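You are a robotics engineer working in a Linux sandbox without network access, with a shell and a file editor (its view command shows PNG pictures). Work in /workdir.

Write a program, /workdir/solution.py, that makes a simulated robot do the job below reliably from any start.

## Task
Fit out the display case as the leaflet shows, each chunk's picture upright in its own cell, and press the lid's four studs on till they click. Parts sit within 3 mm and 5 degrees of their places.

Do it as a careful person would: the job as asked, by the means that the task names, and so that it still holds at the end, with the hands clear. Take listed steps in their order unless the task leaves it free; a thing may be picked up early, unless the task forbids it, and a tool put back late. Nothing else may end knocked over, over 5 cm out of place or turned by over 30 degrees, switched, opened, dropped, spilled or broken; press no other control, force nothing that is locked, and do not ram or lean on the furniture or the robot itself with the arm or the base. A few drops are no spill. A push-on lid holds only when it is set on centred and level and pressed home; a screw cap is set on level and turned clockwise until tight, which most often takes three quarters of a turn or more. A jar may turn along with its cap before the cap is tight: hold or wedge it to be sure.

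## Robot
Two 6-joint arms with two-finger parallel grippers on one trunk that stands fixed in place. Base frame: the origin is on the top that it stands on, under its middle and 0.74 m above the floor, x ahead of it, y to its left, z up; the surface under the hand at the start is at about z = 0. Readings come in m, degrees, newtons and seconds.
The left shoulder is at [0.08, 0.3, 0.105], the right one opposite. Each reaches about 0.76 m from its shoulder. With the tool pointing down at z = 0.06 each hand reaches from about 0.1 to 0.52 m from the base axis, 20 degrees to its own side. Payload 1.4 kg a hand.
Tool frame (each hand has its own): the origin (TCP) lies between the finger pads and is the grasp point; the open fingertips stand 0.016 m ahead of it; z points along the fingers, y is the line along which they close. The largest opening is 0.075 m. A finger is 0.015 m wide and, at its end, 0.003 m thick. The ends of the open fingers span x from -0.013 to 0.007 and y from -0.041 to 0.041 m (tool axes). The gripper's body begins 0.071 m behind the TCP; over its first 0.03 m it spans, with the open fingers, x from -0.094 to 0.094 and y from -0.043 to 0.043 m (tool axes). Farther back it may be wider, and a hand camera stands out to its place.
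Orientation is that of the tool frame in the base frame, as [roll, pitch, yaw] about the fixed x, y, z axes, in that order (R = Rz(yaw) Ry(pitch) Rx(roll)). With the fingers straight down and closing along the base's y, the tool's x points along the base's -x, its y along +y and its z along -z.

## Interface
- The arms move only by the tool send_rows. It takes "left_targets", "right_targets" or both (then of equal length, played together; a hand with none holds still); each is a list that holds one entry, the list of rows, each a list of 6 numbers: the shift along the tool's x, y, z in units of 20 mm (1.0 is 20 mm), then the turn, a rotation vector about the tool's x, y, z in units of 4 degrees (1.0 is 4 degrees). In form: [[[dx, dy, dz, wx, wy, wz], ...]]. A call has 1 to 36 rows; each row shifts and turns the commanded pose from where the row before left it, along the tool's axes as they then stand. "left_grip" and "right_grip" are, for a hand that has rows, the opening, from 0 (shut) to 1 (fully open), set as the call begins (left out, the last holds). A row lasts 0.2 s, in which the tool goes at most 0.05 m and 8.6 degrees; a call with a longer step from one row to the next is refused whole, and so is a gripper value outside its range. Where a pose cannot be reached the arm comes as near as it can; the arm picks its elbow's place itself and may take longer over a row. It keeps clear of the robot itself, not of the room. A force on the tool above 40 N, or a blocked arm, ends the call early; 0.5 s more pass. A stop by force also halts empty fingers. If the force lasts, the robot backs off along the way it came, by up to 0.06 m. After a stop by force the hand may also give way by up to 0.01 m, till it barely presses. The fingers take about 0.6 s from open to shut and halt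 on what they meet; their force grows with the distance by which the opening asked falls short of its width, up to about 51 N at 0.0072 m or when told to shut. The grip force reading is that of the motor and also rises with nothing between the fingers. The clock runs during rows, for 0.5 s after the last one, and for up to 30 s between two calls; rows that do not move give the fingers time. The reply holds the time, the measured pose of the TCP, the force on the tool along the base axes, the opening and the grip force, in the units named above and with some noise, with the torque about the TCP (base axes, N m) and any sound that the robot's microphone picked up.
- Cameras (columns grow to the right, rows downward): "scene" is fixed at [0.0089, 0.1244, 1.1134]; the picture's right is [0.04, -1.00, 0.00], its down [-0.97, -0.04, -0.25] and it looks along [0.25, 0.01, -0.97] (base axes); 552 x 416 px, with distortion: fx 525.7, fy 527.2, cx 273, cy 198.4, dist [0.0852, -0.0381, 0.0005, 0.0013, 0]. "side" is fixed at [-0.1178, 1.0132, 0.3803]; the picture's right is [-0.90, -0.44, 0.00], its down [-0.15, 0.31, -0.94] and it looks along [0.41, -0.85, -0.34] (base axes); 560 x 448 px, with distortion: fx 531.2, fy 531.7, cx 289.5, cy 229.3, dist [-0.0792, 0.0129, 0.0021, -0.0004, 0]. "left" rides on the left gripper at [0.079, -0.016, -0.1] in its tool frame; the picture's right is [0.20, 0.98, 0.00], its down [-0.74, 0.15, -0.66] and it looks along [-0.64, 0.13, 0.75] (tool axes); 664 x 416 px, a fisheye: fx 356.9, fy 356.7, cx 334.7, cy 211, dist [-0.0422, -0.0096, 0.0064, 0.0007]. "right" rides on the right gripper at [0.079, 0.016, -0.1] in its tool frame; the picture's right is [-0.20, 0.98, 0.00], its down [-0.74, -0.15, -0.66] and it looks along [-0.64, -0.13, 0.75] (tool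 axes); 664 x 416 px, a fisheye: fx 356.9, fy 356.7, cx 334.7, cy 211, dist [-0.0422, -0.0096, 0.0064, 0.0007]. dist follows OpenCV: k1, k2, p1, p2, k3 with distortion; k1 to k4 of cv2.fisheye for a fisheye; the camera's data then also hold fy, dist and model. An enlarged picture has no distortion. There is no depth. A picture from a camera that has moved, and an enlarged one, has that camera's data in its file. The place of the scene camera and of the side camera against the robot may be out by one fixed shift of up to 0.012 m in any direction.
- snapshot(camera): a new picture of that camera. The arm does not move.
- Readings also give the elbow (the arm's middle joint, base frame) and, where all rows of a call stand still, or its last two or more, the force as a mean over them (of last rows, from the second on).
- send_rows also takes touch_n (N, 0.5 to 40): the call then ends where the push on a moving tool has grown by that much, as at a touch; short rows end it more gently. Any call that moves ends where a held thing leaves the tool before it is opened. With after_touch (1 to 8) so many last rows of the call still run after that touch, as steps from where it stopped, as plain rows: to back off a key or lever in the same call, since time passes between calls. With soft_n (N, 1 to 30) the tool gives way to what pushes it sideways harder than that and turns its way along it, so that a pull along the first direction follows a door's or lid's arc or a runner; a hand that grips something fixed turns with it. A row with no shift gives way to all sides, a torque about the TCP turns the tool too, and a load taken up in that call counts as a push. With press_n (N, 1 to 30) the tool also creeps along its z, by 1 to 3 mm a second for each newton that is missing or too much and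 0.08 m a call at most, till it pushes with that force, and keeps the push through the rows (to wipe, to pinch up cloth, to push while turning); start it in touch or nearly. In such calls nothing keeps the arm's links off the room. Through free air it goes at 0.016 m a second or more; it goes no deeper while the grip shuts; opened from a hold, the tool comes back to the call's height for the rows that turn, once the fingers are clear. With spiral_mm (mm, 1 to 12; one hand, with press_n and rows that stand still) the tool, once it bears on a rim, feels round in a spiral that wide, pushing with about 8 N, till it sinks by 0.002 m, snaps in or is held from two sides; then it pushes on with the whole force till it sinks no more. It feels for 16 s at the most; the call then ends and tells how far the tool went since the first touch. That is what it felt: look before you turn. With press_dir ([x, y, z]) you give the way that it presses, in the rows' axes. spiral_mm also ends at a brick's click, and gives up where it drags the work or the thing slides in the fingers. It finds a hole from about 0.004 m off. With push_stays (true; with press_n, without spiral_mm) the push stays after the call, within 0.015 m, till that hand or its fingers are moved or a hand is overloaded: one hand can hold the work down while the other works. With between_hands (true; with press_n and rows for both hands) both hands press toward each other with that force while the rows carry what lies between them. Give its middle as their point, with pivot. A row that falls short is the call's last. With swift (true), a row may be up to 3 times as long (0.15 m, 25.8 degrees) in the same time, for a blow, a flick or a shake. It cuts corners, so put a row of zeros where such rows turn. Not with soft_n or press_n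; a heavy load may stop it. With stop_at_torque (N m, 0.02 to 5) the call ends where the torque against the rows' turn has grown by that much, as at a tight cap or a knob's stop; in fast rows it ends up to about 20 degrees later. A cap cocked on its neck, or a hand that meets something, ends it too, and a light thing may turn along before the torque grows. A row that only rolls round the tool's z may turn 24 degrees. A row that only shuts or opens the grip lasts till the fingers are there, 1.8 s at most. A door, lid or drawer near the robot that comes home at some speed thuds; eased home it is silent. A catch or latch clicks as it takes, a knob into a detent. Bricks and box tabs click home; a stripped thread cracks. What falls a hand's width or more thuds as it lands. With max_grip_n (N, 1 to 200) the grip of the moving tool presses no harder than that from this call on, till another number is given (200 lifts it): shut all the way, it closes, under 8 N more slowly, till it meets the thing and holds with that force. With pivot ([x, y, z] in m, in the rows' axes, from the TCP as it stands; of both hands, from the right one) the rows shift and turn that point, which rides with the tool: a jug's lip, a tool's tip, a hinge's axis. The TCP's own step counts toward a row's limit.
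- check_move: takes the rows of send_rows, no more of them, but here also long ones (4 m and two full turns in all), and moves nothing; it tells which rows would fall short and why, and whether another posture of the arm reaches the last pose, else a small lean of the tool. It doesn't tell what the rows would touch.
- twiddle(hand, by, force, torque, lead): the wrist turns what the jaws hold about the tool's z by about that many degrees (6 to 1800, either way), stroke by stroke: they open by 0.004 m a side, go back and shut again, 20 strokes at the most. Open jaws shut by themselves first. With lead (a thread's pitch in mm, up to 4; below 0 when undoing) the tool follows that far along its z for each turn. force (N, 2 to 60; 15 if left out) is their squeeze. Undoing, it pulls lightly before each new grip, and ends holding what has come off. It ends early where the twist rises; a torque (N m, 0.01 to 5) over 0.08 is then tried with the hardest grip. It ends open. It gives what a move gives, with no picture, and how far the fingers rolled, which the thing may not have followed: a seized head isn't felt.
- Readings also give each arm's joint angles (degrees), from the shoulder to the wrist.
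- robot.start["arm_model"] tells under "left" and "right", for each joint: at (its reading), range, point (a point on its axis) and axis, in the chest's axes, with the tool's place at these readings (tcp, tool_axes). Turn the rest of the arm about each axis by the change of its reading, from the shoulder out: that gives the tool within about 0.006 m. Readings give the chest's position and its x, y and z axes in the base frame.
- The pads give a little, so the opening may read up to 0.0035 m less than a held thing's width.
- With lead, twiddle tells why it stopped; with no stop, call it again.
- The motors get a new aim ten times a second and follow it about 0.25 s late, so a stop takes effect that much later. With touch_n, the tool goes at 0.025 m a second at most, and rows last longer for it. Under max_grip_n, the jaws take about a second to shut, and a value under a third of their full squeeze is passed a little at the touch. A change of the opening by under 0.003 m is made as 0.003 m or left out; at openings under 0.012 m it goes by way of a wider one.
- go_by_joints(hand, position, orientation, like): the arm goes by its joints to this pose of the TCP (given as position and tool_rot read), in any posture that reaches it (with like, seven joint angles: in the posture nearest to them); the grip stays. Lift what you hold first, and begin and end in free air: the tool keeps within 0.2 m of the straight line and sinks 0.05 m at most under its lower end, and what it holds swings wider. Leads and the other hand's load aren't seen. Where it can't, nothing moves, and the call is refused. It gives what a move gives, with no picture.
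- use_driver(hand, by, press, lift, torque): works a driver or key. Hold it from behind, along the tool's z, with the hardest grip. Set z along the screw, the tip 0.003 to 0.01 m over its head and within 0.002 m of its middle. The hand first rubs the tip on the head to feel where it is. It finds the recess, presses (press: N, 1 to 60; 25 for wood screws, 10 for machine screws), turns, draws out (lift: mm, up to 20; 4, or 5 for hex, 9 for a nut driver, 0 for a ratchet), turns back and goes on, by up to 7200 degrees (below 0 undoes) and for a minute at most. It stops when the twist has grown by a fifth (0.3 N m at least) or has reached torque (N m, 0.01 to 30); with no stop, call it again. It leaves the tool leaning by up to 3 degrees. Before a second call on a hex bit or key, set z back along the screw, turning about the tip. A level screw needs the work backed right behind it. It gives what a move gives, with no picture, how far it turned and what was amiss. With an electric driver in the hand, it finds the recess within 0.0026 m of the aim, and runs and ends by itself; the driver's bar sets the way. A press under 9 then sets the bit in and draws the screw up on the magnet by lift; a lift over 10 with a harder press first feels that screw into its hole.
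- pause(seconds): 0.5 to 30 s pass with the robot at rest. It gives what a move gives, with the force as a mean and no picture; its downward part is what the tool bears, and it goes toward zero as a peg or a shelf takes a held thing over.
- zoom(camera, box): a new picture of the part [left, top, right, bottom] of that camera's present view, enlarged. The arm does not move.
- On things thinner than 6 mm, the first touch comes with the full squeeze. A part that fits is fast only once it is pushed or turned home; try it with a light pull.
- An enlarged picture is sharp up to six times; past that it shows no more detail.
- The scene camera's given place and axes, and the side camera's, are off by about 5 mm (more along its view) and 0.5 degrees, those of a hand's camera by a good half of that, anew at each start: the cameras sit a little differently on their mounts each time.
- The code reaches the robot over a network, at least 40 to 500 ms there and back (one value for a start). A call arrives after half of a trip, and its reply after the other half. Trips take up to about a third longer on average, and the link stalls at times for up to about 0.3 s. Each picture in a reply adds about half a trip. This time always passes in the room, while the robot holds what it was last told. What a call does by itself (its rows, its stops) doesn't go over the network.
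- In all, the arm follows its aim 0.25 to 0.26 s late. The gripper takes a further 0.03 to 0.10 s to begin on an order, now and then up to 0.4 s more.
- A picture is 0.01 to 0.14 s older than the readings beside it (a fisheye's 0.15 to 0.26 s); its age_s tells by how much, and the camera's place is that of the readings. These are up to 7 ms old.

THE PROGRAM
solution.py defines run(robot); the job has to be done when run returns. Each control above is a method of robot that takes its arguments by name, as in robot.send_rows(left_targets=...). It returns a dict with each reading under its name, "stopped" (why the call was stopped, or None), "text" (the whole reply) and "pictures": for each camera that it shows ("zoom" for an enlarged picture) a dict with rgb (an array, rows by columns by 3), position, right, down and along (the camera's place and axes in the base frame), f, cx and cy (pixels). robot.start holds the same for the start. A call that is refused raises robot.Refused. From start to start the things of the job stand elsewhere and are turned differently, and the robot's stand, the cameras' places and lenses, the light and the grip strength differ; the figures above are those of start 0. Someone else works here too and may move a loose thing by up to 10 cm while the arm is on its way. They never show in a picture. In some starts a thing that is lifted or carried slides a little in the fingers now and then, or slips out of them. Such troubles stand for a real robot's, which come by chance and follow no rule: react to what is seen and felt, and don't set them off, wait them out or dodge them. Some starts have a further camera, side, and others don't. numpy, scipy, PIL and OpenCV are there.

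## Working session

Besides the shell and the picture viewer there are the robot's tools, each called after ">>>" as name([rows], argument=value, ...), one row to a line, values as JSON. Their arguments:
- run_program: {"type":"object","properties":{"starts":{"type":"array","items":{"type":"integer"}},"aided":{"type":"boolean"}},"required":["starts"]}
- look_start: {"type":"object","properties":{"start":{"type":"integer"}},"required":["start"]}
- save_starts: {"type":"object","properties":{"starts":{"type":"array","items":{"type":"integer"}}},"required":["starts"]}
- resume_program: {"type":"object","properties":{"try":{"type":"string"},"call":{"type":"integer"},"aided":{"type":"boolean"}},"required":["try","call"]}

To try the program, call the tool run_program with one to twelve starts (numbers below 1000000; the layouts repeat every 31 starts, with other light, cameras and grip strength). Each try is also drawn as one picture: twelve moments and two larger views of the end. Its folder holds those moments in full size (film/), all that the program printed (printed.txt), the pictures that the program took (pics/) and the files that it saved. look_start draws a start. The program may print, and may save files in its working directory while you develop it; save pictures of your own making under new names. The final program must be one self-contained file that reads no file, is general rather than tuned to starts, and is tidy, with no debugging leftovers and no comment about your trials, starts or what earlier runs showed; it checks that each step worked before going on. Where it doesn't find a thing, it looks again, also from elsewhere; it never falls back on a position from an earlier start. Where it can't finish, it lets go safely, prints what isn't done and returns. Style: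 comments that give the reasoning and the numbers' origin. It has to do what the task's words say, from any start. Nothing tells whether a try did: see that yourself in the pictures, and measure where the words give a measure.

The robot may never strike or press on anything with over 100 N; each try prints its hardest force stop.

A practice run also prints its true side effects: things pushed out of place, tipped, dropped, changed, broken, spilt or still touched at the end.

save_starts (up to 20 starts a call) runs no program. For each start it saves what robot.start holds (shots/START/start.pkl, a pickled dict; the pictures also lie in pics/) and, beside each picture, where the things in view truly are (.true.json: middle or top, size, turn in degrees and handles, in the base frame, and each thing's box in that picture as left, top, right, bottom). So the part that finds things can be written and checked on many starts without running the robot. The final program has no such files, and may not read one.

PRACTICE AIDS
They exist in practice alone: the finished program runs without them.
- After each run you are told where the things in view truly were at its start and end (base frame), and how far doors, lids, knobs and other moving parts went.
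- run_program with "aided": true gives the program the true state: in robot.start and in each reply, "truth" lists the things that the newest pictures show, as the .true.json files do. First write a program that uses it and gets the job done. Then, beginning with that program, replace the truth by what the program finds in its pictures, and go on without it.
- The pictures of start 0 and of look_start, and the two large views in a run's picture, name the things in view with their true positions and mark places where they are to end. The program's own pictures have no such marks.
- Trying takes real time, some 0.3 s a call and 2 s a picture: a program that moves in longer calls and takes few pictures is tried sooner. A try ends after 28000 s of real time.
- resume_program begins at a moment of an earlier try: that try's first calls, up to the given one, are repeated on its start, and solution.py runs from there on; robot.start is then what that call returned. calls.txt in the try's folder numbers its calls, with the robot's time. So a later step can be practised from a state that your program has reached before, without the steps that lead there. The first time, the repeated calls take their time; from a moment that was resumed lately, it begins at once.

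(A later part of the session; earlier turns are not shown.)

View /workdir/v/a.png

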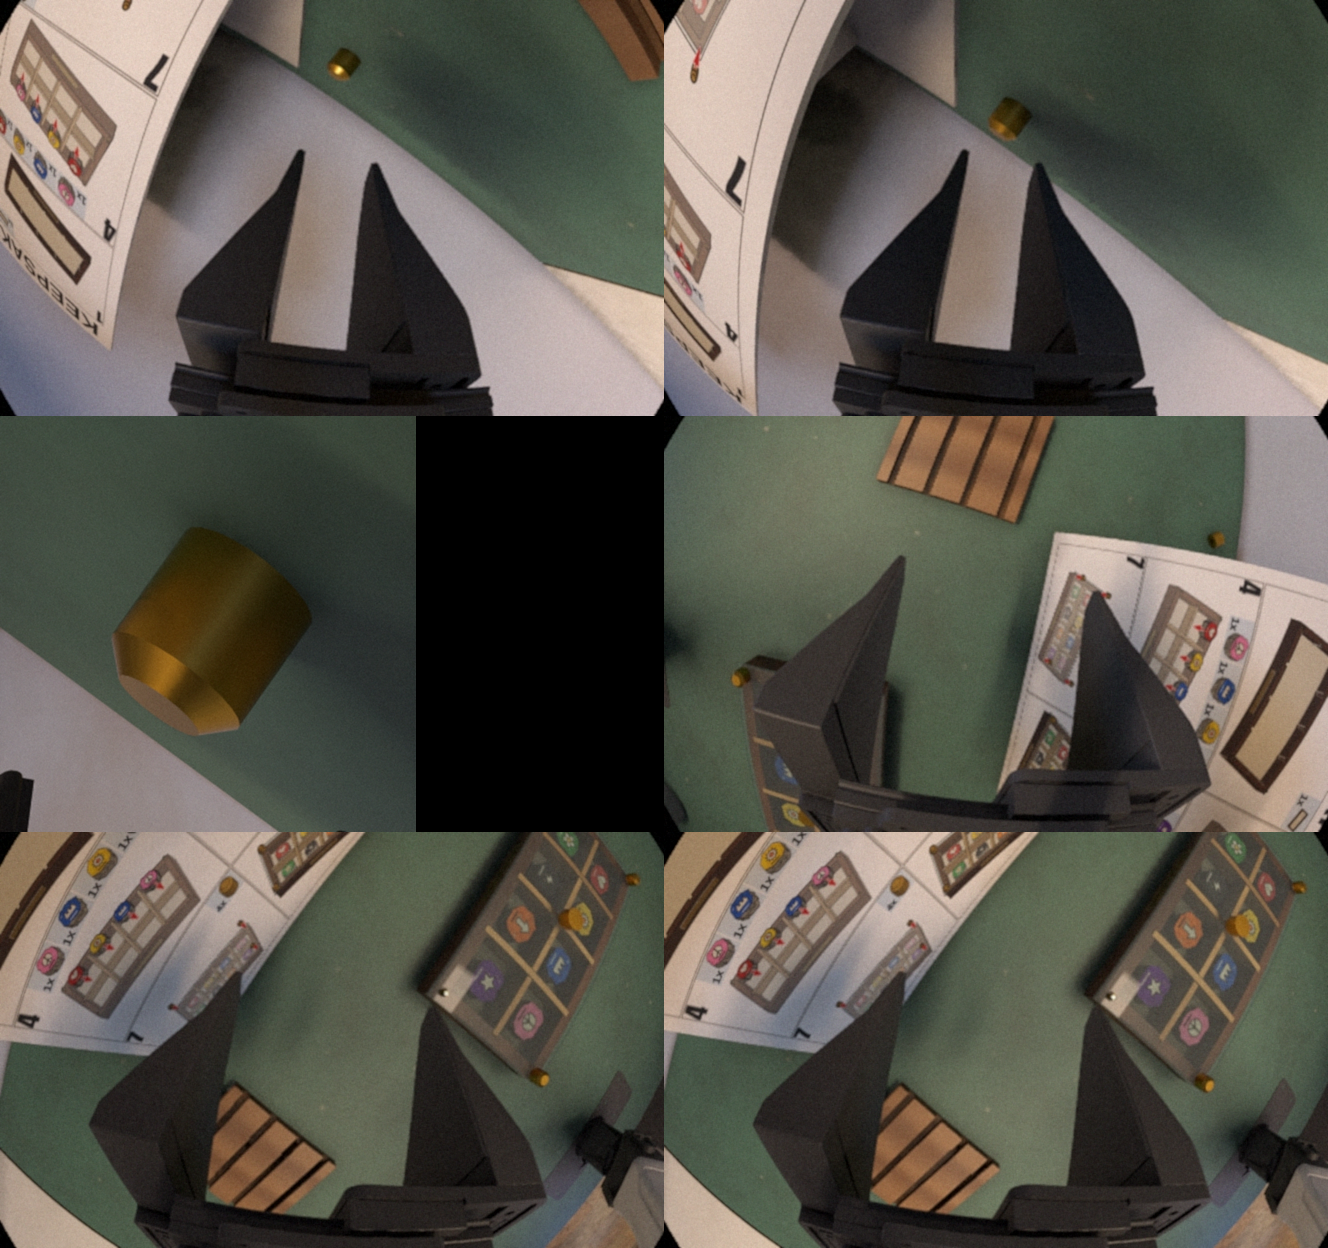

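```bash
cd /workdir; cat runs/070_start173/pics/620_left.json; echo; cat runs/070_start173/pics/637_left.json; echo; grep -n "stud 4\|setback" runs/071_start173/log.txt | cut -c1-220 | head -20; grep -n "plan stud" runs/071_start173/log.txt | cut -c1-200; cat src/70_room.py
```

```text
{"position": [0.4901, 0.5135, 0.052], "right": [-0.1002, 0.8352, -0.5407], "down": [-0.0371, 0.54, 0.8409], "along": [0.9942, 0.1042, -0.0232], "f": 356.9, "cx": 334.7, "cy": 211.0, "fy": 356.7, "dist": [-0.0422, -0.0096, 0.0064, 0.0007], "model": "fisheye", "age_s": 0.161}
{"position": [0.4496, 0.438, 0.3068], "right": [0.9793, 0.1671, 0.1139], "down": [0.1432, -0.9705, 0.1939], "along": [0.143, -0.1736, -0.9744], "f": 356.9, "cx": 334.7, "cy": 211.0, "fy": 356.7, "dist": [-0.0422, -0.0096, 0.0064, 0.0007], "model": "fisheye", "age_s": 0.178}
25:  29  22   fit#22 stud 4 scene 1 share 0.82 n 34 d [-0.55 -3.52 -0.18 -0.01 -0.   -0.19] sd [1.53 0.89 2.69 0.21 0.22 2.97]
26:  30  22   fit#23 stud 4 scene 1 share 0.15 n 10 d [-0.2   5.02 -0.02 -0.   -0.    0.03] sd [0.86 1.81 3.28 0.21 0.22 2.98]
942: 980 505 plan stud 4 at [ 0.64  0.51 -0.  ] taking 6.47 direct 6.47 left tilt 54 None
944: 984 507   fit#347 stud 4 left 1 share 0.99 n 71 d [ 2.92 -0.81 -4.8   0.04  0.38 -2.29] sd [ 1.22  0.21  0.49  0.41  0.27 10.35]
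946: 985 509   fit#348 stud 4 left 1 share 0.96 n 69 d [ 4.39 -1.02 -2.54  0.07  0.08  2.3 ] sd [0.86 0.11 0.24 0.39 0.29 9.79]
947: 986 510   fit#349 stud 4 left 1 share 0.97 n 86 d [ 2.45 -0.06 -0.81  0.13  0.03 -3.37] sd [0.45 0.06 0.12 0.3  0.24 4.19]
954: 997 516   fit#350 stud 4 left 1 share 0.85 n 43 d [ 5.11  0.39 -0.03 -0.93 -1.66  1.23] sd [0.97 0.13 0.2  0.82 0.92 5.37]
955: 997 516 in hand stud 4 [  11.46    3.05   20.96   13.2  -127.5    28.09]
961:1010 527   fit#351 stud 4 scene 1 share 0.18 n 12 d [-7.18  3.22  0.46 -1.58  0.18 -0.02] sd [0.77 1.85 5.07 2.75 1.85 2.91]
962:1010 527   fit#352 stud 4 scene 1 share 0.96 n 70 d [ 0.37  0.51 -0.13  0.    0.02  0.4 ] sd [0.49 0.26 1.26 0.16 0.18 2.6 ]
963:1010 527   fit#353 stud 4 scene 1 share 0.95 n 69 d [ 0.35  0.5  -0.11 -0.01  0.01  4.43] sd [0.51 0.22 1.26 0.16 0.18 4.28]
964:1010 527   fit#354 stud 4 scene 1 share 0.97 n 66 d [ 0.79 -0.1   0.17  0.01 -0.   -4.78] sd [0.52 0.22 1.26 0.16 0.19 3.74]
965:1010 527   fit#355 stud 4 scene 1 share 0.51 n 38 d [ 0.6   0.03  0.49 -8.85 -0.02 -0.03] sd [1.28 0.27 0.54 1.46 0.19 0.17]
966:1010 527   fit#356 stud 4 scene 1 share 0.56 n 42 d [ 0.44 -0.53  0.66 -1.25 -0.   -0.02] sd [1.27 0.27 0.55 1.38 0.16 0.19]
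967:1010 527   fit#357 stud 4 scene 1 share 0.60 n 43 d [  0.56  -3.82   1.15 -27.17   0.06  -0.03] sd [1.26 0.59 0.07 1.01 0.17 0.19]
968:1010 527   fit#358 stud 4 scene 1 share 0.58 n 42 d [ 0.36  2.4   0.64 17.32  0.09  0.02] sd [1.27 0.59 0.06 0.94 0.19 0.16]
969:1011 527   fit#359 stud 4 scene 1 share 0.56 n 41 d [ 0.63 -0.32  0.51 -6.68  0.02  0.03] sd [1.28 0.36 0.52 1.72 0.19 0.17]
970:1011 527   fit#360 stud 4 scene 1 share 0.61 n 46 d [ 0.67  1.61  0.56 14.51 -0.01  0.02] sd [1.29 0.19 0.56 1.35 0.16 0.19]
971:1011 527   fit#361 stud 4 scene 1 share 0.38 n 28 d [ 0.19 -1.2   0.02 -3.63  0.03 -0.01] sd [1.3  0.58 0.24 1.59 0.17 0.19]
972:1011 527   fit#362 stud 4 scene 1 share 0.57 n 41 d [ 0.29  2.8   0.07 17.93 -0.08 -0.02] sd [1.28 0.58 0.06 0.95 0.19 0.16]
811: 819 422 plan stud 1 at [ 0.35  0.44 -0.  ] taking 0.21 direct 0.34 left tilt 10 None
852: 867 448 plan stud 2 at [ 0.33  0.36 -0.  ] taking 0.21 direct 0.34 left tilt 10 None
898: 926 477 plan stud 3 at [ 0.32  0.52 -0.  ] taking 0.21 direct 0.34 left tilt 10 None
942: 980 505 plan stud 4 at [ 0.64  0.51 -0.  ] taking 6.47 direct 6.47 left tilt 54 None
1018:1012 527 plan stud 4 at [ 0.44  0.38 -0.  ] taking 0.21 direct 0.34 left tilt 10 None
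# ---------------------------------------------------------------- the room: looking, and keeping clear

class Thing(Frame):
    """A thing on the table. How it is searched for: stencil, the height and reach of that, the grid's
    pitch, the turns to try, and the share of its outline that must show for it to count as seen."""

    stencil, level, reach, pitch, yaws, enough = None, 0.0, 0.2, 5 * MM, (0.0,), 0.55
    vague = 1.2         # how far off the stencil's best place may be, in pitches
    least = 20          # with fewer edge points, a find may be a stretch of some other thing
    leeway = 0.0        # how much less of its outline will do where it is expected
    surplus = 0.2       # how much more of it makes a wider search needless
    lie = upright = None
    favour = 0.05       # the lead in that share that it is given for being upright
    handled = False     # once it has been handled, it may lie in any way and on anything

    def __init__(self, belief, name, shape):
        super().__init__(belief, belief, np.eye(4), np.eye(6))
        self.name, self.shape, self.known, self.in_doubt = name, shape, False, False

    def rest_at(self, T, shift, angle, lie=None):
        """Believe it to rest at about T. If that is on the mat, its height and lean are certain."""
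        if lie:
            self.lie, self.shape = lie, lie.shape
        height, lean = 0.2 * MM, 0.001
        if carry(T, self.shape.corners)[:, 2].min() > MM or np.abs(T[2, :3]).max() < np.cos(DEG):
            across = np.sqrt(self.shape.radius ** 2 - (self.shape.high - self.shape.middle) ** 2)
            height, lean = 5 * MM, np.minimum(8 * MM / across, (3 if self.lie is self.upright else 10) * DEG)
        self.reset(self.belief, T, in_own_axes(T, spread([shift, shift, height], [0, 0, angle])) + spread(0, lean))

    def guesses(self, picture, area):
        return sweep(picture, self.stencil, self.level, self.reach, self.pitch, self.yaws, area)

    def homes(self):
        """Poses in or on other things where it may have stayed."""
        return []

    def shows_colour(self, picture, T):
        """Whether the picture has its colour where an outline was found at T."""
        return True

    def could_be(self, picture, T, share, others):
        """Whether it may truly lie at T, among these other solids, if that share of its outline shows there."""
        return True

    def confirm(self, picture):
        """Settle what its outline leaves open."""

    def surroundings(self):
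        return self.T[:2, 3] + np.array([[-1], [1]]) * (0.15 + self.reach)


class Case(Thing):
    stencil, level, yaws, least = staticmethod(case_stencil), RIM, np.arange(0, 180, 4) * DEG, 120
    enough, leeway = 0.5, 0.15      # glare on the lid may wash out all but its outer edges

    def guesses(self, picture, area):
        """From above it looks the same either way round, so its front is taken to face as it did."""
        return [T if T[:3, 0] @ self.T[:3, 0] > 0 else T @ HALF_TURN for T in super().guesses(picture, area)]

    def homes(self):
        return [self.T] * self.known

    def could_be(self, picture, T, share, others):
        """With its dividers in, it fits fairly well one cell further along, too; a move takes better proof than that."""
        return not self.known or share > 0.75 or length(apart(self.T, T)[:2]) < 0.03


class Rack(Thing):
    stencil, level, pitch, yaws, enough = staticmethod(rack_stencil), 0.0325, 4 * MM, np.arange(0, 360, 5) * DEG, 0.5
    least = 60

    def guesses(self, picture, area):
        """But for the long divider's ends it looks the same the other way round, so later on it is taken to face as it did."""
        for T in super().guesses(picture, area):
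            ways = T, T @ standing(0, RACK_SEATS[3][1, 3], np.pi)
            yield from (way for way in ways if not self.known or way[:3, 0] @ self.T[:3, 0] > 0)


class Pin(Thing):
    least = 40

    def __init__(self, case, place):
        super().__init__(case.belief, "pin", PIN)
        self.parent, self.place = case, pose(place)
        self.forget()

    def forget(self):
        """Believe it to be where it belongs on the case, whatever earlier pictures seemed to show."""
        self.reset(self.parent, self.place, spread(0.2 * MM, 0.1 * DEG))


class Leaflet(Thing):
    stencil, reach, yaws, enough, vague = staticmethod(leaflet_stencil), 0.25, np.arange(-40, 41, 2) * DEG, 0.52, 4
    least = 60

    def guesses(self, picture, area):
        """The foot of the back wall looks much the same, but has no mat beyond its ends."""
        back = mat_bounds(picture)[1, 0]
        return [T for T in super().guesses(picture, area) if T[0, 3] < back - 0.05]


# The robot's own fixed parts: each arm's foot plate with the space over it that the robot refuses
# to enter, each arm's column, and the camera mast between them.
FEET = [base * [1, 1, 0] for base in BASES.values()]
FIXTURES = [(Shape([(box((-40, 40), (-102, 102), (0, 4)), HIDING), (box((-27, 27), (-95, 95), (0, 45)), HIDING),
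                    (column(0.036, 0, 0.06), HIDING), (column(0.056, 0.06, 0.145), HIDING)]), pose(foot)) for foot in FEET]
FIXTURES += [(Shape([(column(0.052, 0, 0.06), HIDING)]), np.eye(4))]
PLATES = Shape([(box((-35, 35), (-100, 100), (0, 2)) + foot, STEEL) for foot in FEET] +
               [(column(0.036, 0, 0.1) + foot, HIDING) for foot in FEET],
               [loop(rectangle(0.035, 0.1, 2 * MM) + foot, 4 * MM) for foot in FEET])
MAST = Shape([(box((-250, 35), (-32, 32), (0, 800)), HIDING)]), np.eye(4)       # it leans back within this
FOLDED = np.array([-55, 146, 25, 0, 0]) * DEG       # all joints but the swing: low and short, so it hides little


def lookouts():
    """Postures from which a hand's camera overlooks the table, either aslant or straight down."""
    postures = []
    for reach in 0.18, 0.27, 0.36:
        q = joints_for("left", pose(BASES["left"] + [reach, 0, 0.03], about(1, np.pi)))
        for swing, wrist in itertools.product(range(-130, 131, 13), [(0, 0), (0, 90), (0, -90), (-30, 90), (30, -90)]):
            postures.append(np.r_[swing * DEG, q[1:4], np.radians(wrist)])
    return np.array(postures)


LOOKOUTS = lookouts()


def way_points(side, ends):
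    """Postures by which a way between these two may lead: each of them lifted or folded, and others scattered between
    them, both as they come and drawn in, with the hand hanging down."""
    rng = np.random.default_rng(0)
    scattered = ends[0] + np.outer(np.clip(rng.uniform(-0.2, 1.2, 300), 0, 1), ends[1] - ends[0])
    scattered[::3, 1:4] = LOOKOUTS[rng.integers(len(LOOKOUTS), size=100), 1:4]
    scattered += rng.standard_normal((300, 6)) * rng.uniform(0.1, 0.9, (300, 1)) * [0.4, 0.4, 0.4, 0.4, 0.2, 0.8]
    lifted = joints_for(side, shifted(tool_pose(side, ends), 0.04 * UP))
    q = np.vstack([lifted, np.c_[ends[:, 0], [FOLDED] * 2], scattered])
    return q[((q > LOWEST + 0.04) & (q < HIGHEST - 0.04)).all(1) & (q[:, 2] > 0.5)]


class Room:
    def __init__(self, robot):
        self.robot, self.belief = robot, Belief()
        self.arms = [Arm(robot, side, self.belief) for side in BASES]
        self.lenses = {name: Picture(robot.start["pictures"][name], name) for name in ("scene", *BASES)}
        self.cameras = {arm.side: arm.camera for arm in self.arms}
        self.cameras["scene"] = Frame(self.belief, self.belief, self.lenses["scene"].T, spread([0.007, 0.007, 0.01], 0.6 * DEG))
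        self.things, self.mat = [], None

    # ---- pictures

    def picture(self, camera, box=None):
        if box is None:
            result = Picture(self.robot.snapshot(camera=camera)["pictures"][camera], camera)
        else:
            result = Picture(self.robot.zoom(camera=camera, box=[int(v) for v in box])["pictures"]["zoom"], camera)
        result.T = self.cameras[camera].T
        trace("picture", result)
        return result

    def close_up(self, camera, points):
        """A picture enlarged to these points of the room, as far as they are in view."""
        lens = self.lenses[camera]
        uv = lens.project(carry(inverse(self.cameras[camera].T), points)).reshape(-1, 2)
        size = np.array([lens.width, lens.height])
        low, high = np.clip(uv.min(0) - 12, 0, size), np.clip(uv.max(0) + 12, 0, size)
        return self.picture(camera, np.r_[low, high] if (high - low > 20).all() else None)

    def sharp_scene(self):
        whole = self.picture("scene")
        size = np.array([whole.width, whole.height])
        boxes = [np.r_[np.maximum(size * cell // 3 - 6, 0), np.minimum(size * (cell + 1) // 3 + 6, size)]
                 for cell in np.array(list(np.ndindex(3, 3)))]
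        return mosaic(whole, [self.picture("scene", box) for box in boxes])

    def calibrate_camera(self, arm):
        """Find how a hand's camera sits from where it sees the open fingers."""
        guess, J = self.belief.between(arm.camera, arm)
        fit = fit_edges(self.lenses[arm.side], FingerOutline(arm.gap), guess, J @ self.belief.cov @ J.T)
        if fit.share > 0.4:
            self.belief.learn(J, fit, spread(0.15 * MM, 0.15 * DEG))

    def calibrate_scene_camera(self, picture):
        """Find how it sits from where it sees the arms' foot plates. If it stands low, half a degree of
        tilt would misplace the wall at the far end of the mat by several centimetres."""
        guess, J = self.belief.between(self.cameras["scene"], self.belief)
        arms = [solid for arm in self.arms for solid in arm.solids()]
        fit = fit_edges(picture, PLATES, guess, J @ self.belief.cov @ J.T, lambda T: [(shape, T @ at) for shape, at in arms])
        trace("plates", fit.share, fit.count, as_six(inverse(guess) @ fit.T) / U_)
        if fit.share > 0.5 and fit.count > 25:
            self.belief.learn(J, fit, spread(0.7 * MM, 0.15 * DEG))
        picture.T = self.cameras["scene"].T

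    # ---- measuring and finding

    def solids(self, without=(), arms=()):
        return (FIXTURES + [(thing.shape, thing.T) for thing in self.things if thing.known and thing not in without] +
                [solid for arm in arms for solid in arm.solids()])

    def hidden(self, camera, points, solids):
        view = inverse(self.cameras[camera].T)
        X = carry(view, points)
        return cast([(shape, view @ T) for shape, T in solids], unit(X))[0] < np.linalg.norm(X, axis=1)

    def hand_of(self, frame):
        while frame is not self.belief and frame not in self.arms:
            frame = frame.parent
        return frame

    def fit(self, thing, picture, cov):
        """Fit a thing about where it is believed to be. What stands or rides with it shifts along with it."""
        view = inverse(self.cameras[picture.camera].T)
        guess = view @ thing.T
        along = [other for other in self.things
                 if other.known and other is not thing and self.hand_of(other) is self.hand_of(thing)]
        fixed = [(shape, view @ T) for shape, T in self.solids(along + [thing], self.arms * picture.shows_arms)]
        along = [(other.shape, inverse(thing.T) @ other.T) for other in along]
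        fit = thing.shape.fit(picture, guess, cov + spread(0.05 * MM, 0.02 * DEG),
                              lambda T: fixed + [(shape, T @ offset) for shape, offset in along])
        trace("fit", thing, [picture], guess, cov, fit, fixed + [(shape, fit.T @ offset) for shape, offset in along])
        return fit

    def doubt(self, thing, fit, picture):
        """The error that a fit has however good it looks. Blur and my sizes misplace an edge a little,
< truncated lines 251-262 >
...:, arm.span][:, :6] @ J[:, arm.span][:, :6].T for arm in arms)
        for k, slack in enumerate(slacks):
            fit = self.fit(thing, picture, 2 * J @ self.belief.cov @ J.T + slack + astray * ((0.2 + 0.6 * k) * DEG) ** 2)
            needed = max(tried[0][2].count if tried else 0, 1)      # a wider fit must not win by hiding its edges
            tried.append((fit.share * min(fit.count / needed, fit.count >= thing.least / 2) - 0.07 * k, k, fit))
            if max(tried)[0] > thing.enough + thing.surplus:
                break
        share, k, fit = max(tried)
        if share < thing.enough - thing.leeway or not thing.shows_colour(picture, picture.T @ fit.T):
            return False
        doubt = self.doubt(thing, fit, picture)
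        self.belief.loosen(thing, slacks[k])
        for arm, angle in itertools.product(arms, (0.1, 0.2, 0.3, 0.5)):
            if self.belief.surprise(J, fit, doubt) > 3.5:
                trace("surprise", self.belief.surprise(J, fit, doubt))
                arm.loosen(angle * DEG)
        trace("measured", self, thing, camera, fit, doubt)
        self.belief.learn(J, fit, doubt)
        return True

    def let_down(self, thing, shape, T):
        """The pose in which a thing of this shape, let down level from over T, comes to rest on what is under it."""
        middle, level = carry(T, shape.middle) * [1, 1, 0], np.arange(0, 0.06, 0.5 * MM)
        foot = (shape.spread_points(0.85) - shape.middle) @ T[:3, :3].T * [1, 1, 0]
        columns, heights = middle + foot[:, None] + level[:, None] * UP, np.zeros(len(foot))
        for other, place in self.solids([thing])[len(FIXTURES):]:
            heights = np.maximum(heights, (level * (other.clearance(place, columns) <= 0)).max(1))
        steepest = 0.6 if shape.radius > 0.05 else 0
        *slope, height = linprog([0, 0, 1], -(foot + UP), -heights, bounds=[(-steepest, steepest)] * 2 + [(0, 1)]).x
        return pose(middle + height * UP, turn(np.arctan([slope[1], -slope[0], 0]))) @ shifted(T, -middle)

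    def rests(self, thing, shape, T, eye):
        """A thing that seems to lie on the mat at T may also lie nearer to the eye, on top of something."""
        sight, rests = eye - carry(T, shape.middle), [T]
        for height in 0, RIM:
            for _ in range(2):
                rest = self.let_down(thing, shape, shifted(T, sight * [1, 1, 0] * height / sight[2]))
                height = (carry(rest, shape.middle) - carry(T, shape.middle))[2]
            if all(np.abs(rest - earlier).max() > 0.006 for earlier in rests):
                rests.append(rest)
        core, others = shape.spread_points(0.6), self.solids([thing])[len(FIXTURES):]
        return [rest for rest in rests if all(other.clearance(place, carry(rest, core)).min() > -MM for other, place in others)]

    def on_mat(self, T):
        return ((T[:2, 3] > self.mat[0]) & (T[:2, 3] < self.mat[1] + 0.03)).all()

    def guesses(self, thing, picture, area):
        """Where a picture may show a thing: each time a picture to judge by, a pose, a lie and how vague the turn is."""

        def enlarged(T):
            if not thing.handled or picture.camera != "scene":
                return picture
            return self.close_up("scene", carry(T, thing.shape.corners)[:, None] + box((-30, 30), (-30, 30), (0, 20)))

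        def best(count, spots, others):         # leaving out what is just a detail of one of the others
            behind = ((T, picture.on_level(picture.pixel([T[:3, 3] + thing.level * UP]), 5 * MM)) for T in spots)
            own = (T for T, point in behind if self.on_mat(T) and not self.hidden(picture.camera, point, others)[0])
            return itertools.islice(own, count)

        narrow, small = min(thing.reach, np.ptp(thing.shape.corners[:, 1])) < 0.05, thing.shape.radius < 0.05
        others = self.solids([thing], self.arms * picture.shows_arms)
        for T in [*thing.homes(), *best(2 if thing.handled else 6, thing.guesses(picture, area), others if narrow else [])]:
            yield enlarged(T), T, thing.upright, 3 * DEG
        if thing.handled:
            parts = self.solids([other for other in self.things if other is thing or not other.lie], self.arms)
            for spot in best(3, thing.fallen_spots(picture, area), parts if small else []):
                view = enlarged(spot)
                for T, lie, vague in thing.lies_at(spot):
                    yield from ((view, rest, lie, vague) for rest in self.rests(thing, lie.shape, T, picture.T[:3, 3]))

    def choose(self, thing, guesses):
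        """Believe a thing to lie as in that of these guesses which fits best, or in a tie the first; False if none fits."""
        before, tried = (thing.parent, thing.local, thing.lie, thing.shape, self.belief.cov.copy()), []
        for picture, guess, lie, vague in guesses:
            camera = self.cameras[picture.camera]
            thing.rest_at(guess, 0.1, 1.0, lie)
            G, J = self.belief.between(camera, thing)
            ray = unit(inverse(G)[:3, 3])       # the guess tells the direction in which it lies, and its turn
            told = np.pad(np.eye(3) - np.outer(ray, ray), (0, 3)) / (thing.vague * thing.pitch) ** 2
            told[3:, 3:] = np.outer(guess[2, :3], guess[2, :3]) / vague ** 2
            fit = self.fit(thing, picture, np.linalg.inv(np.linalg.inv(J @ self.belief.cov @ J.T) + told))
            picture.T, T = camera.T, camera.T @ fit.T
            fits = fit.share >= thing.enough and fit.count >= thing.least and thing.shows_colour(picture, T)
            if fits and self.on_mat(T) and thing.could_be(picture, T, fit.share, self.solids([thing])[len(FIXTURES):]):
                merit = fit.count / (fit.count / fit.share + 2 * thing.least * thing.handled)      # a few points prove little
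                merit += thing.favour * (lie is thing.upright) + 0.01 * (not tried)
                tried.append((merit, len(tried), picture, guess, lie, J, fit))
            else:
                tried.append((0, len(tried)))
            if len(tried) % 2 == 0 and max(tried)[0] > thing.enough + thing.favour + 0.15 and not thing.handled:
                break
        if not tried or not max(tried)[0]:
            thing.parent, thing.local, thing.lie, thing.shape, self.belief.cov = before
            return False
        _, _, picture, guess, lie, J, fit = max(tried)
        thing.rest_at(guess, 0.1, 1.0, lie)
        self.belief.learn(J, fit, self.doubt(thing, fit, picture))
        thing.known, thing.in_doubt, picture.T = True, thing.handled, self.cameras[picture.camera].T
        thing.confirm(picture)
        trace("found", self, thing)
        return True

    def find(self, thing, picture, area=TABLE):
        """Search a picture for a thing that lies somewhere on the table."""
        picture.T = self.cameras[picture.camera].T
        return self.choose(thing, list(self.guesses(thing, picture, area)))

    # ---- keeping clear

    def clearance(self, arm, q, gap, load=None, without=(), beside=None):
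        """For each row of joint angles, the least distance of the arm from anything else. load is (thing, its pose
        in the hand); the things in without do not count; beside lists solids to go by instead of the other arm's."""
        balls = hand_balls(arm.side, gap)
        if load:
            thing, held = load
            points = np.vstack([thing.shape.corners[::1 + len(thing.shape.corners) // 24], thing.shape.edges[::5, :3]])
            balls = np.vstack([balls, np.c_[carry(held, points), np.zeros(len(points))]])
            without = [*without, thing]
        T = tool_pose(arm.side, q)
        hand = balls[:, :3] @ T[:, :3, :3].transpose(0, 2, 1) + T[:, None, :3, 3]
        limbs, thickness = limb_balls(arm.side, q)
        points, radii = np.concatenate([hand, limbs[:, 3:]], 1), np.r_[balls[:, 3], thickness[3:]]
        # The table, and the walls that stand along the mat's far and right edges.
        room = np.minimum(points[..., 2], np.minimum(self.mat[1, 0] - points[..., 0], points[..., 1] - self.mat[0, 1]) - 0.01)
        for shape, place in [MAST] + self.solids(without) + (self.other(arm).solids() if beside is None else beside):
            room = np.minimum(room, shape.clearance(place, points) - shape.berth)
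        own = np.linalg.norm(hand[:, :, None] - limbs[:, None, :5], axis=3) - thickness[:5] - balls[:, 3:]
        return np.minimum((room - radii).min(1), own.min((1, 2)) - 0.01)

    def route(self, arm, goal, gap):
        """A clear path of joint angles: straight if that will do, else a short one by way of other postures (A* search)."""
        load, ends = arm.load and (arm.load, arm.load.local), np.array([arm.joints, goal])
        room = self.clearance(arm, ends, gap, load)

        def clear(q):       # two centimetres of room, but near either end no more than there is at that end
            needed = np.minimum(0.02, (room - 2 * MM + 0.03 * np.abs(q[:, None] - ends).max(2)).min(1))
            return self.clearance(arm, q, gap, load) >= needed

        stops = way_points(arm.side, ends)
        stops = np.vstack([ends, stops[clear(stops)]])
        legs = np.linalg.norm(stops[:, None] - stops, axis=2)
        paths, untried = {0: ends[:0]}, np.full(legs.shape, np.inf)     # untried: the length of the path that a leg would end
        untried[0, 1:] = legs[0, 1:]
        for _ in range(1500):
            a, b = np.unravel_index((untried + 1.4 * legs[1]).argmin(), legs.shape)
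            so_far, untried[a, b] = untried[a, b], np.inf
            if np.isinf(so_far):
                break
            leg = np.linspace(stops[a], stops[b], int(np.abs(stops[b] - stops[a]).max() / (3 * DEG)) + 3)
            if clear(leg[::4]).all() and clear(leg).all():
                paths[b], untried[b] = np.vstack([paths[a], leg]), so_far + legs[b]
                untried[:, list(paths)] = np.inf
            if 1 in paths:
                return paths[1]
        arm.shunned.append(goal)
        raise Setback(f"no clear way for the {arm.side} arm")

    def other(self, arm):
        return self.arms[arm is self.arms[0]]

    def make_way(self, arm, goal):
        """Have the other arm folded away, well clear of where this one is to go."""
        other, there = self.other(arm), arm.solids(goal)
        folded = np.abs(other.q[1:] - FOLDED).max() < 0.2
        in_the_way = self.clearance(other, other.joints[None], other.gap, beside=there)[0] < 0.03
        if not other.load and (in_the_way or not folded):
            try:
                self.park(other, clear_of=there)
            except Setback:         # it may be hemmed in until this one has left
                if in_the_way:
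                    arm.shunned.append(goal)
                    raise

    def may_go(self, arm, *poses):
        try:
            self.make_way(arm, joints_for(arm.side, poses[0]))
        except Setback:
            return False
        return arm.allows(*poses)

    def travel(self, arm, goal, gap=None):
        self.make_way(arm, goal)
        arm.follow(self.route(arm, goal, max(arm.gap, gap or 0)), gap=gap)

    def park(self, arm, keep_in_view=None, clear_of=()):
        """Fold an arm away, swung to where it hides the fewest of these points from the scene camera."""
        outward = np.sign(BASES[arm.side][1])
        postures = np.array([np.r_[swing * outward * DEG, FOLDED] for swing in (10, 0, -15, 25, 40, -35, 70, 100, 130)])
        room = self.clearance(arm, postures, arm.gap, beside=[*self.other(arm).solids(), *clear_of])
        postures = postures[room >= min(0.03, room.max())]
        if keep_in_view is not None:
            postures = sorted(postures, key=lambda q: self.hidden("scene", keep_in_view, arm.solids(q)).sum())
        for posture in postures:
            if np.abs(arm.joints - posture).max() < 0.1:
                return
            with contextlib.suppress(Setback):
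                return arm.follow(self.route(arm, posture, arm.gap))
        raise Setback(f"no room to fold the {arm.side} arm")

    def look_from_elsewhere(self, points, facing=None):
        """Bring a hand's camera to where it sees most of these points (of faces with these normals).
        Gives its picture and which points it shows; no picture if none can be seen."""
        views = []
        for arm in self.arms:       # the other arm will make way only if its hand is empty
            postures = LOOKOUTS[self.clearance(arm, LOOKOUTS, arm.gap, beside=None if self.other(arm).load else []) > 0.025]
            lens, hand = self.lenses[arm.side], [(hand_shape(WIDEST), inverse(arm.camera.local))]
            pixels = lens.grid(8)       # to show whole, a small part must lie some 24 pixels clear of the fingers
            free = np.isinf(cast(hand, lens.rays(pixels.reshape(-1, 2)))[0]).reshape(pixels.shape[:2])
            free = cv2.erode(np.uint8(free), np.ones((7, 7))).T
            for q, T in zip(postures, tool_pose(arm.side, postures) @ arm.camera.local):
                X, toward = carry(inverse(T), points), unit(T[:3, 3] - points)
                uv, distance = lens.project(X), np.linalg.norm(X, axis=1)
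                square = (toward * (UP if facing is None else facing)).sum(1)
                shows = lens.inside(uv, 30) & (square > 0.4) & (distance < 0.42)
                shows[shows] = free[tuple(np.int32(uv[shows].T / 8))]
                views.append(((shows * (1 + square - distance)).sum(), arm, q, shows))
        for worth, arm, q, shows in sorted(views, key=lambda view: -view[0])[:5]:
            if worth > 0:
                with contextlib.suppress(Setback):
                    self.travel(arm, q, None if arm.load else WIDEST)
                    return self.picture(arm.side), shows
        return None, None

    def overview(self):
        """A sharp picture of the whole table, put together from two postures of the arms so that they hide little."""
        first = self.sharp_scene()
        if self.mat is None:
            self.mat = mat_bounds(first)
        arms = [solid for arm in self.arms for solid in arm.solids()]
        points, _, shows = from_above(first, 0, 0.02, self.mat)
        unseen = points[shows][self.hidden("scene", points[shows], arms)]
        for arm in self.arms:
            self.park(arm, unseen)
        second = self.sharp_scene()
        pixels = first.grid(8)
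        ground = first.on_level(pixels.reshape(-1, 2), 0)
        covered = self.hidden("scene", ground, [solid for arm in self.arms for solid in arm.solids()])
        covered = cv2.dilate(np.float32(covered).reshape(pixels.shape[:2]), np.ones((5, 5)))
        covered *= ~self.hidden("scene", ground, arms).reshape(covered.shape)
        blend = cv2.resize(cv2.blur(covered, (3, 3)), (first.width, first.height))[..., None]
        second.rgb, second.shows_arms = second.rgb + blend * (first.rgb - second.rgb), False
        trace("overview", self, second)
        return second
```

```bash
cd /workdir; python - <<'E'
from PIL import Image
d='runs/070_start173/pics/'
names=['630_zoom','631_zoom','632_zoom','633_zoom','634_zoom','635_zoom']
ims=[Image.open(d+n+'.png').convert('RGB') for n in names]
print([i.size for i in ims])
W=Image.new('RGB',(450*3,450*2))
for k,i in enumerate(ims):
    i.thumbnail((450,450)); W.paste(i,((k%3)*450,(k//3)*450))
W.save('v/a.png')
E
```

```text
[(552, 417), (552, 417), (552, 417), (552, 417), (552, 417), (552, 417)]
```

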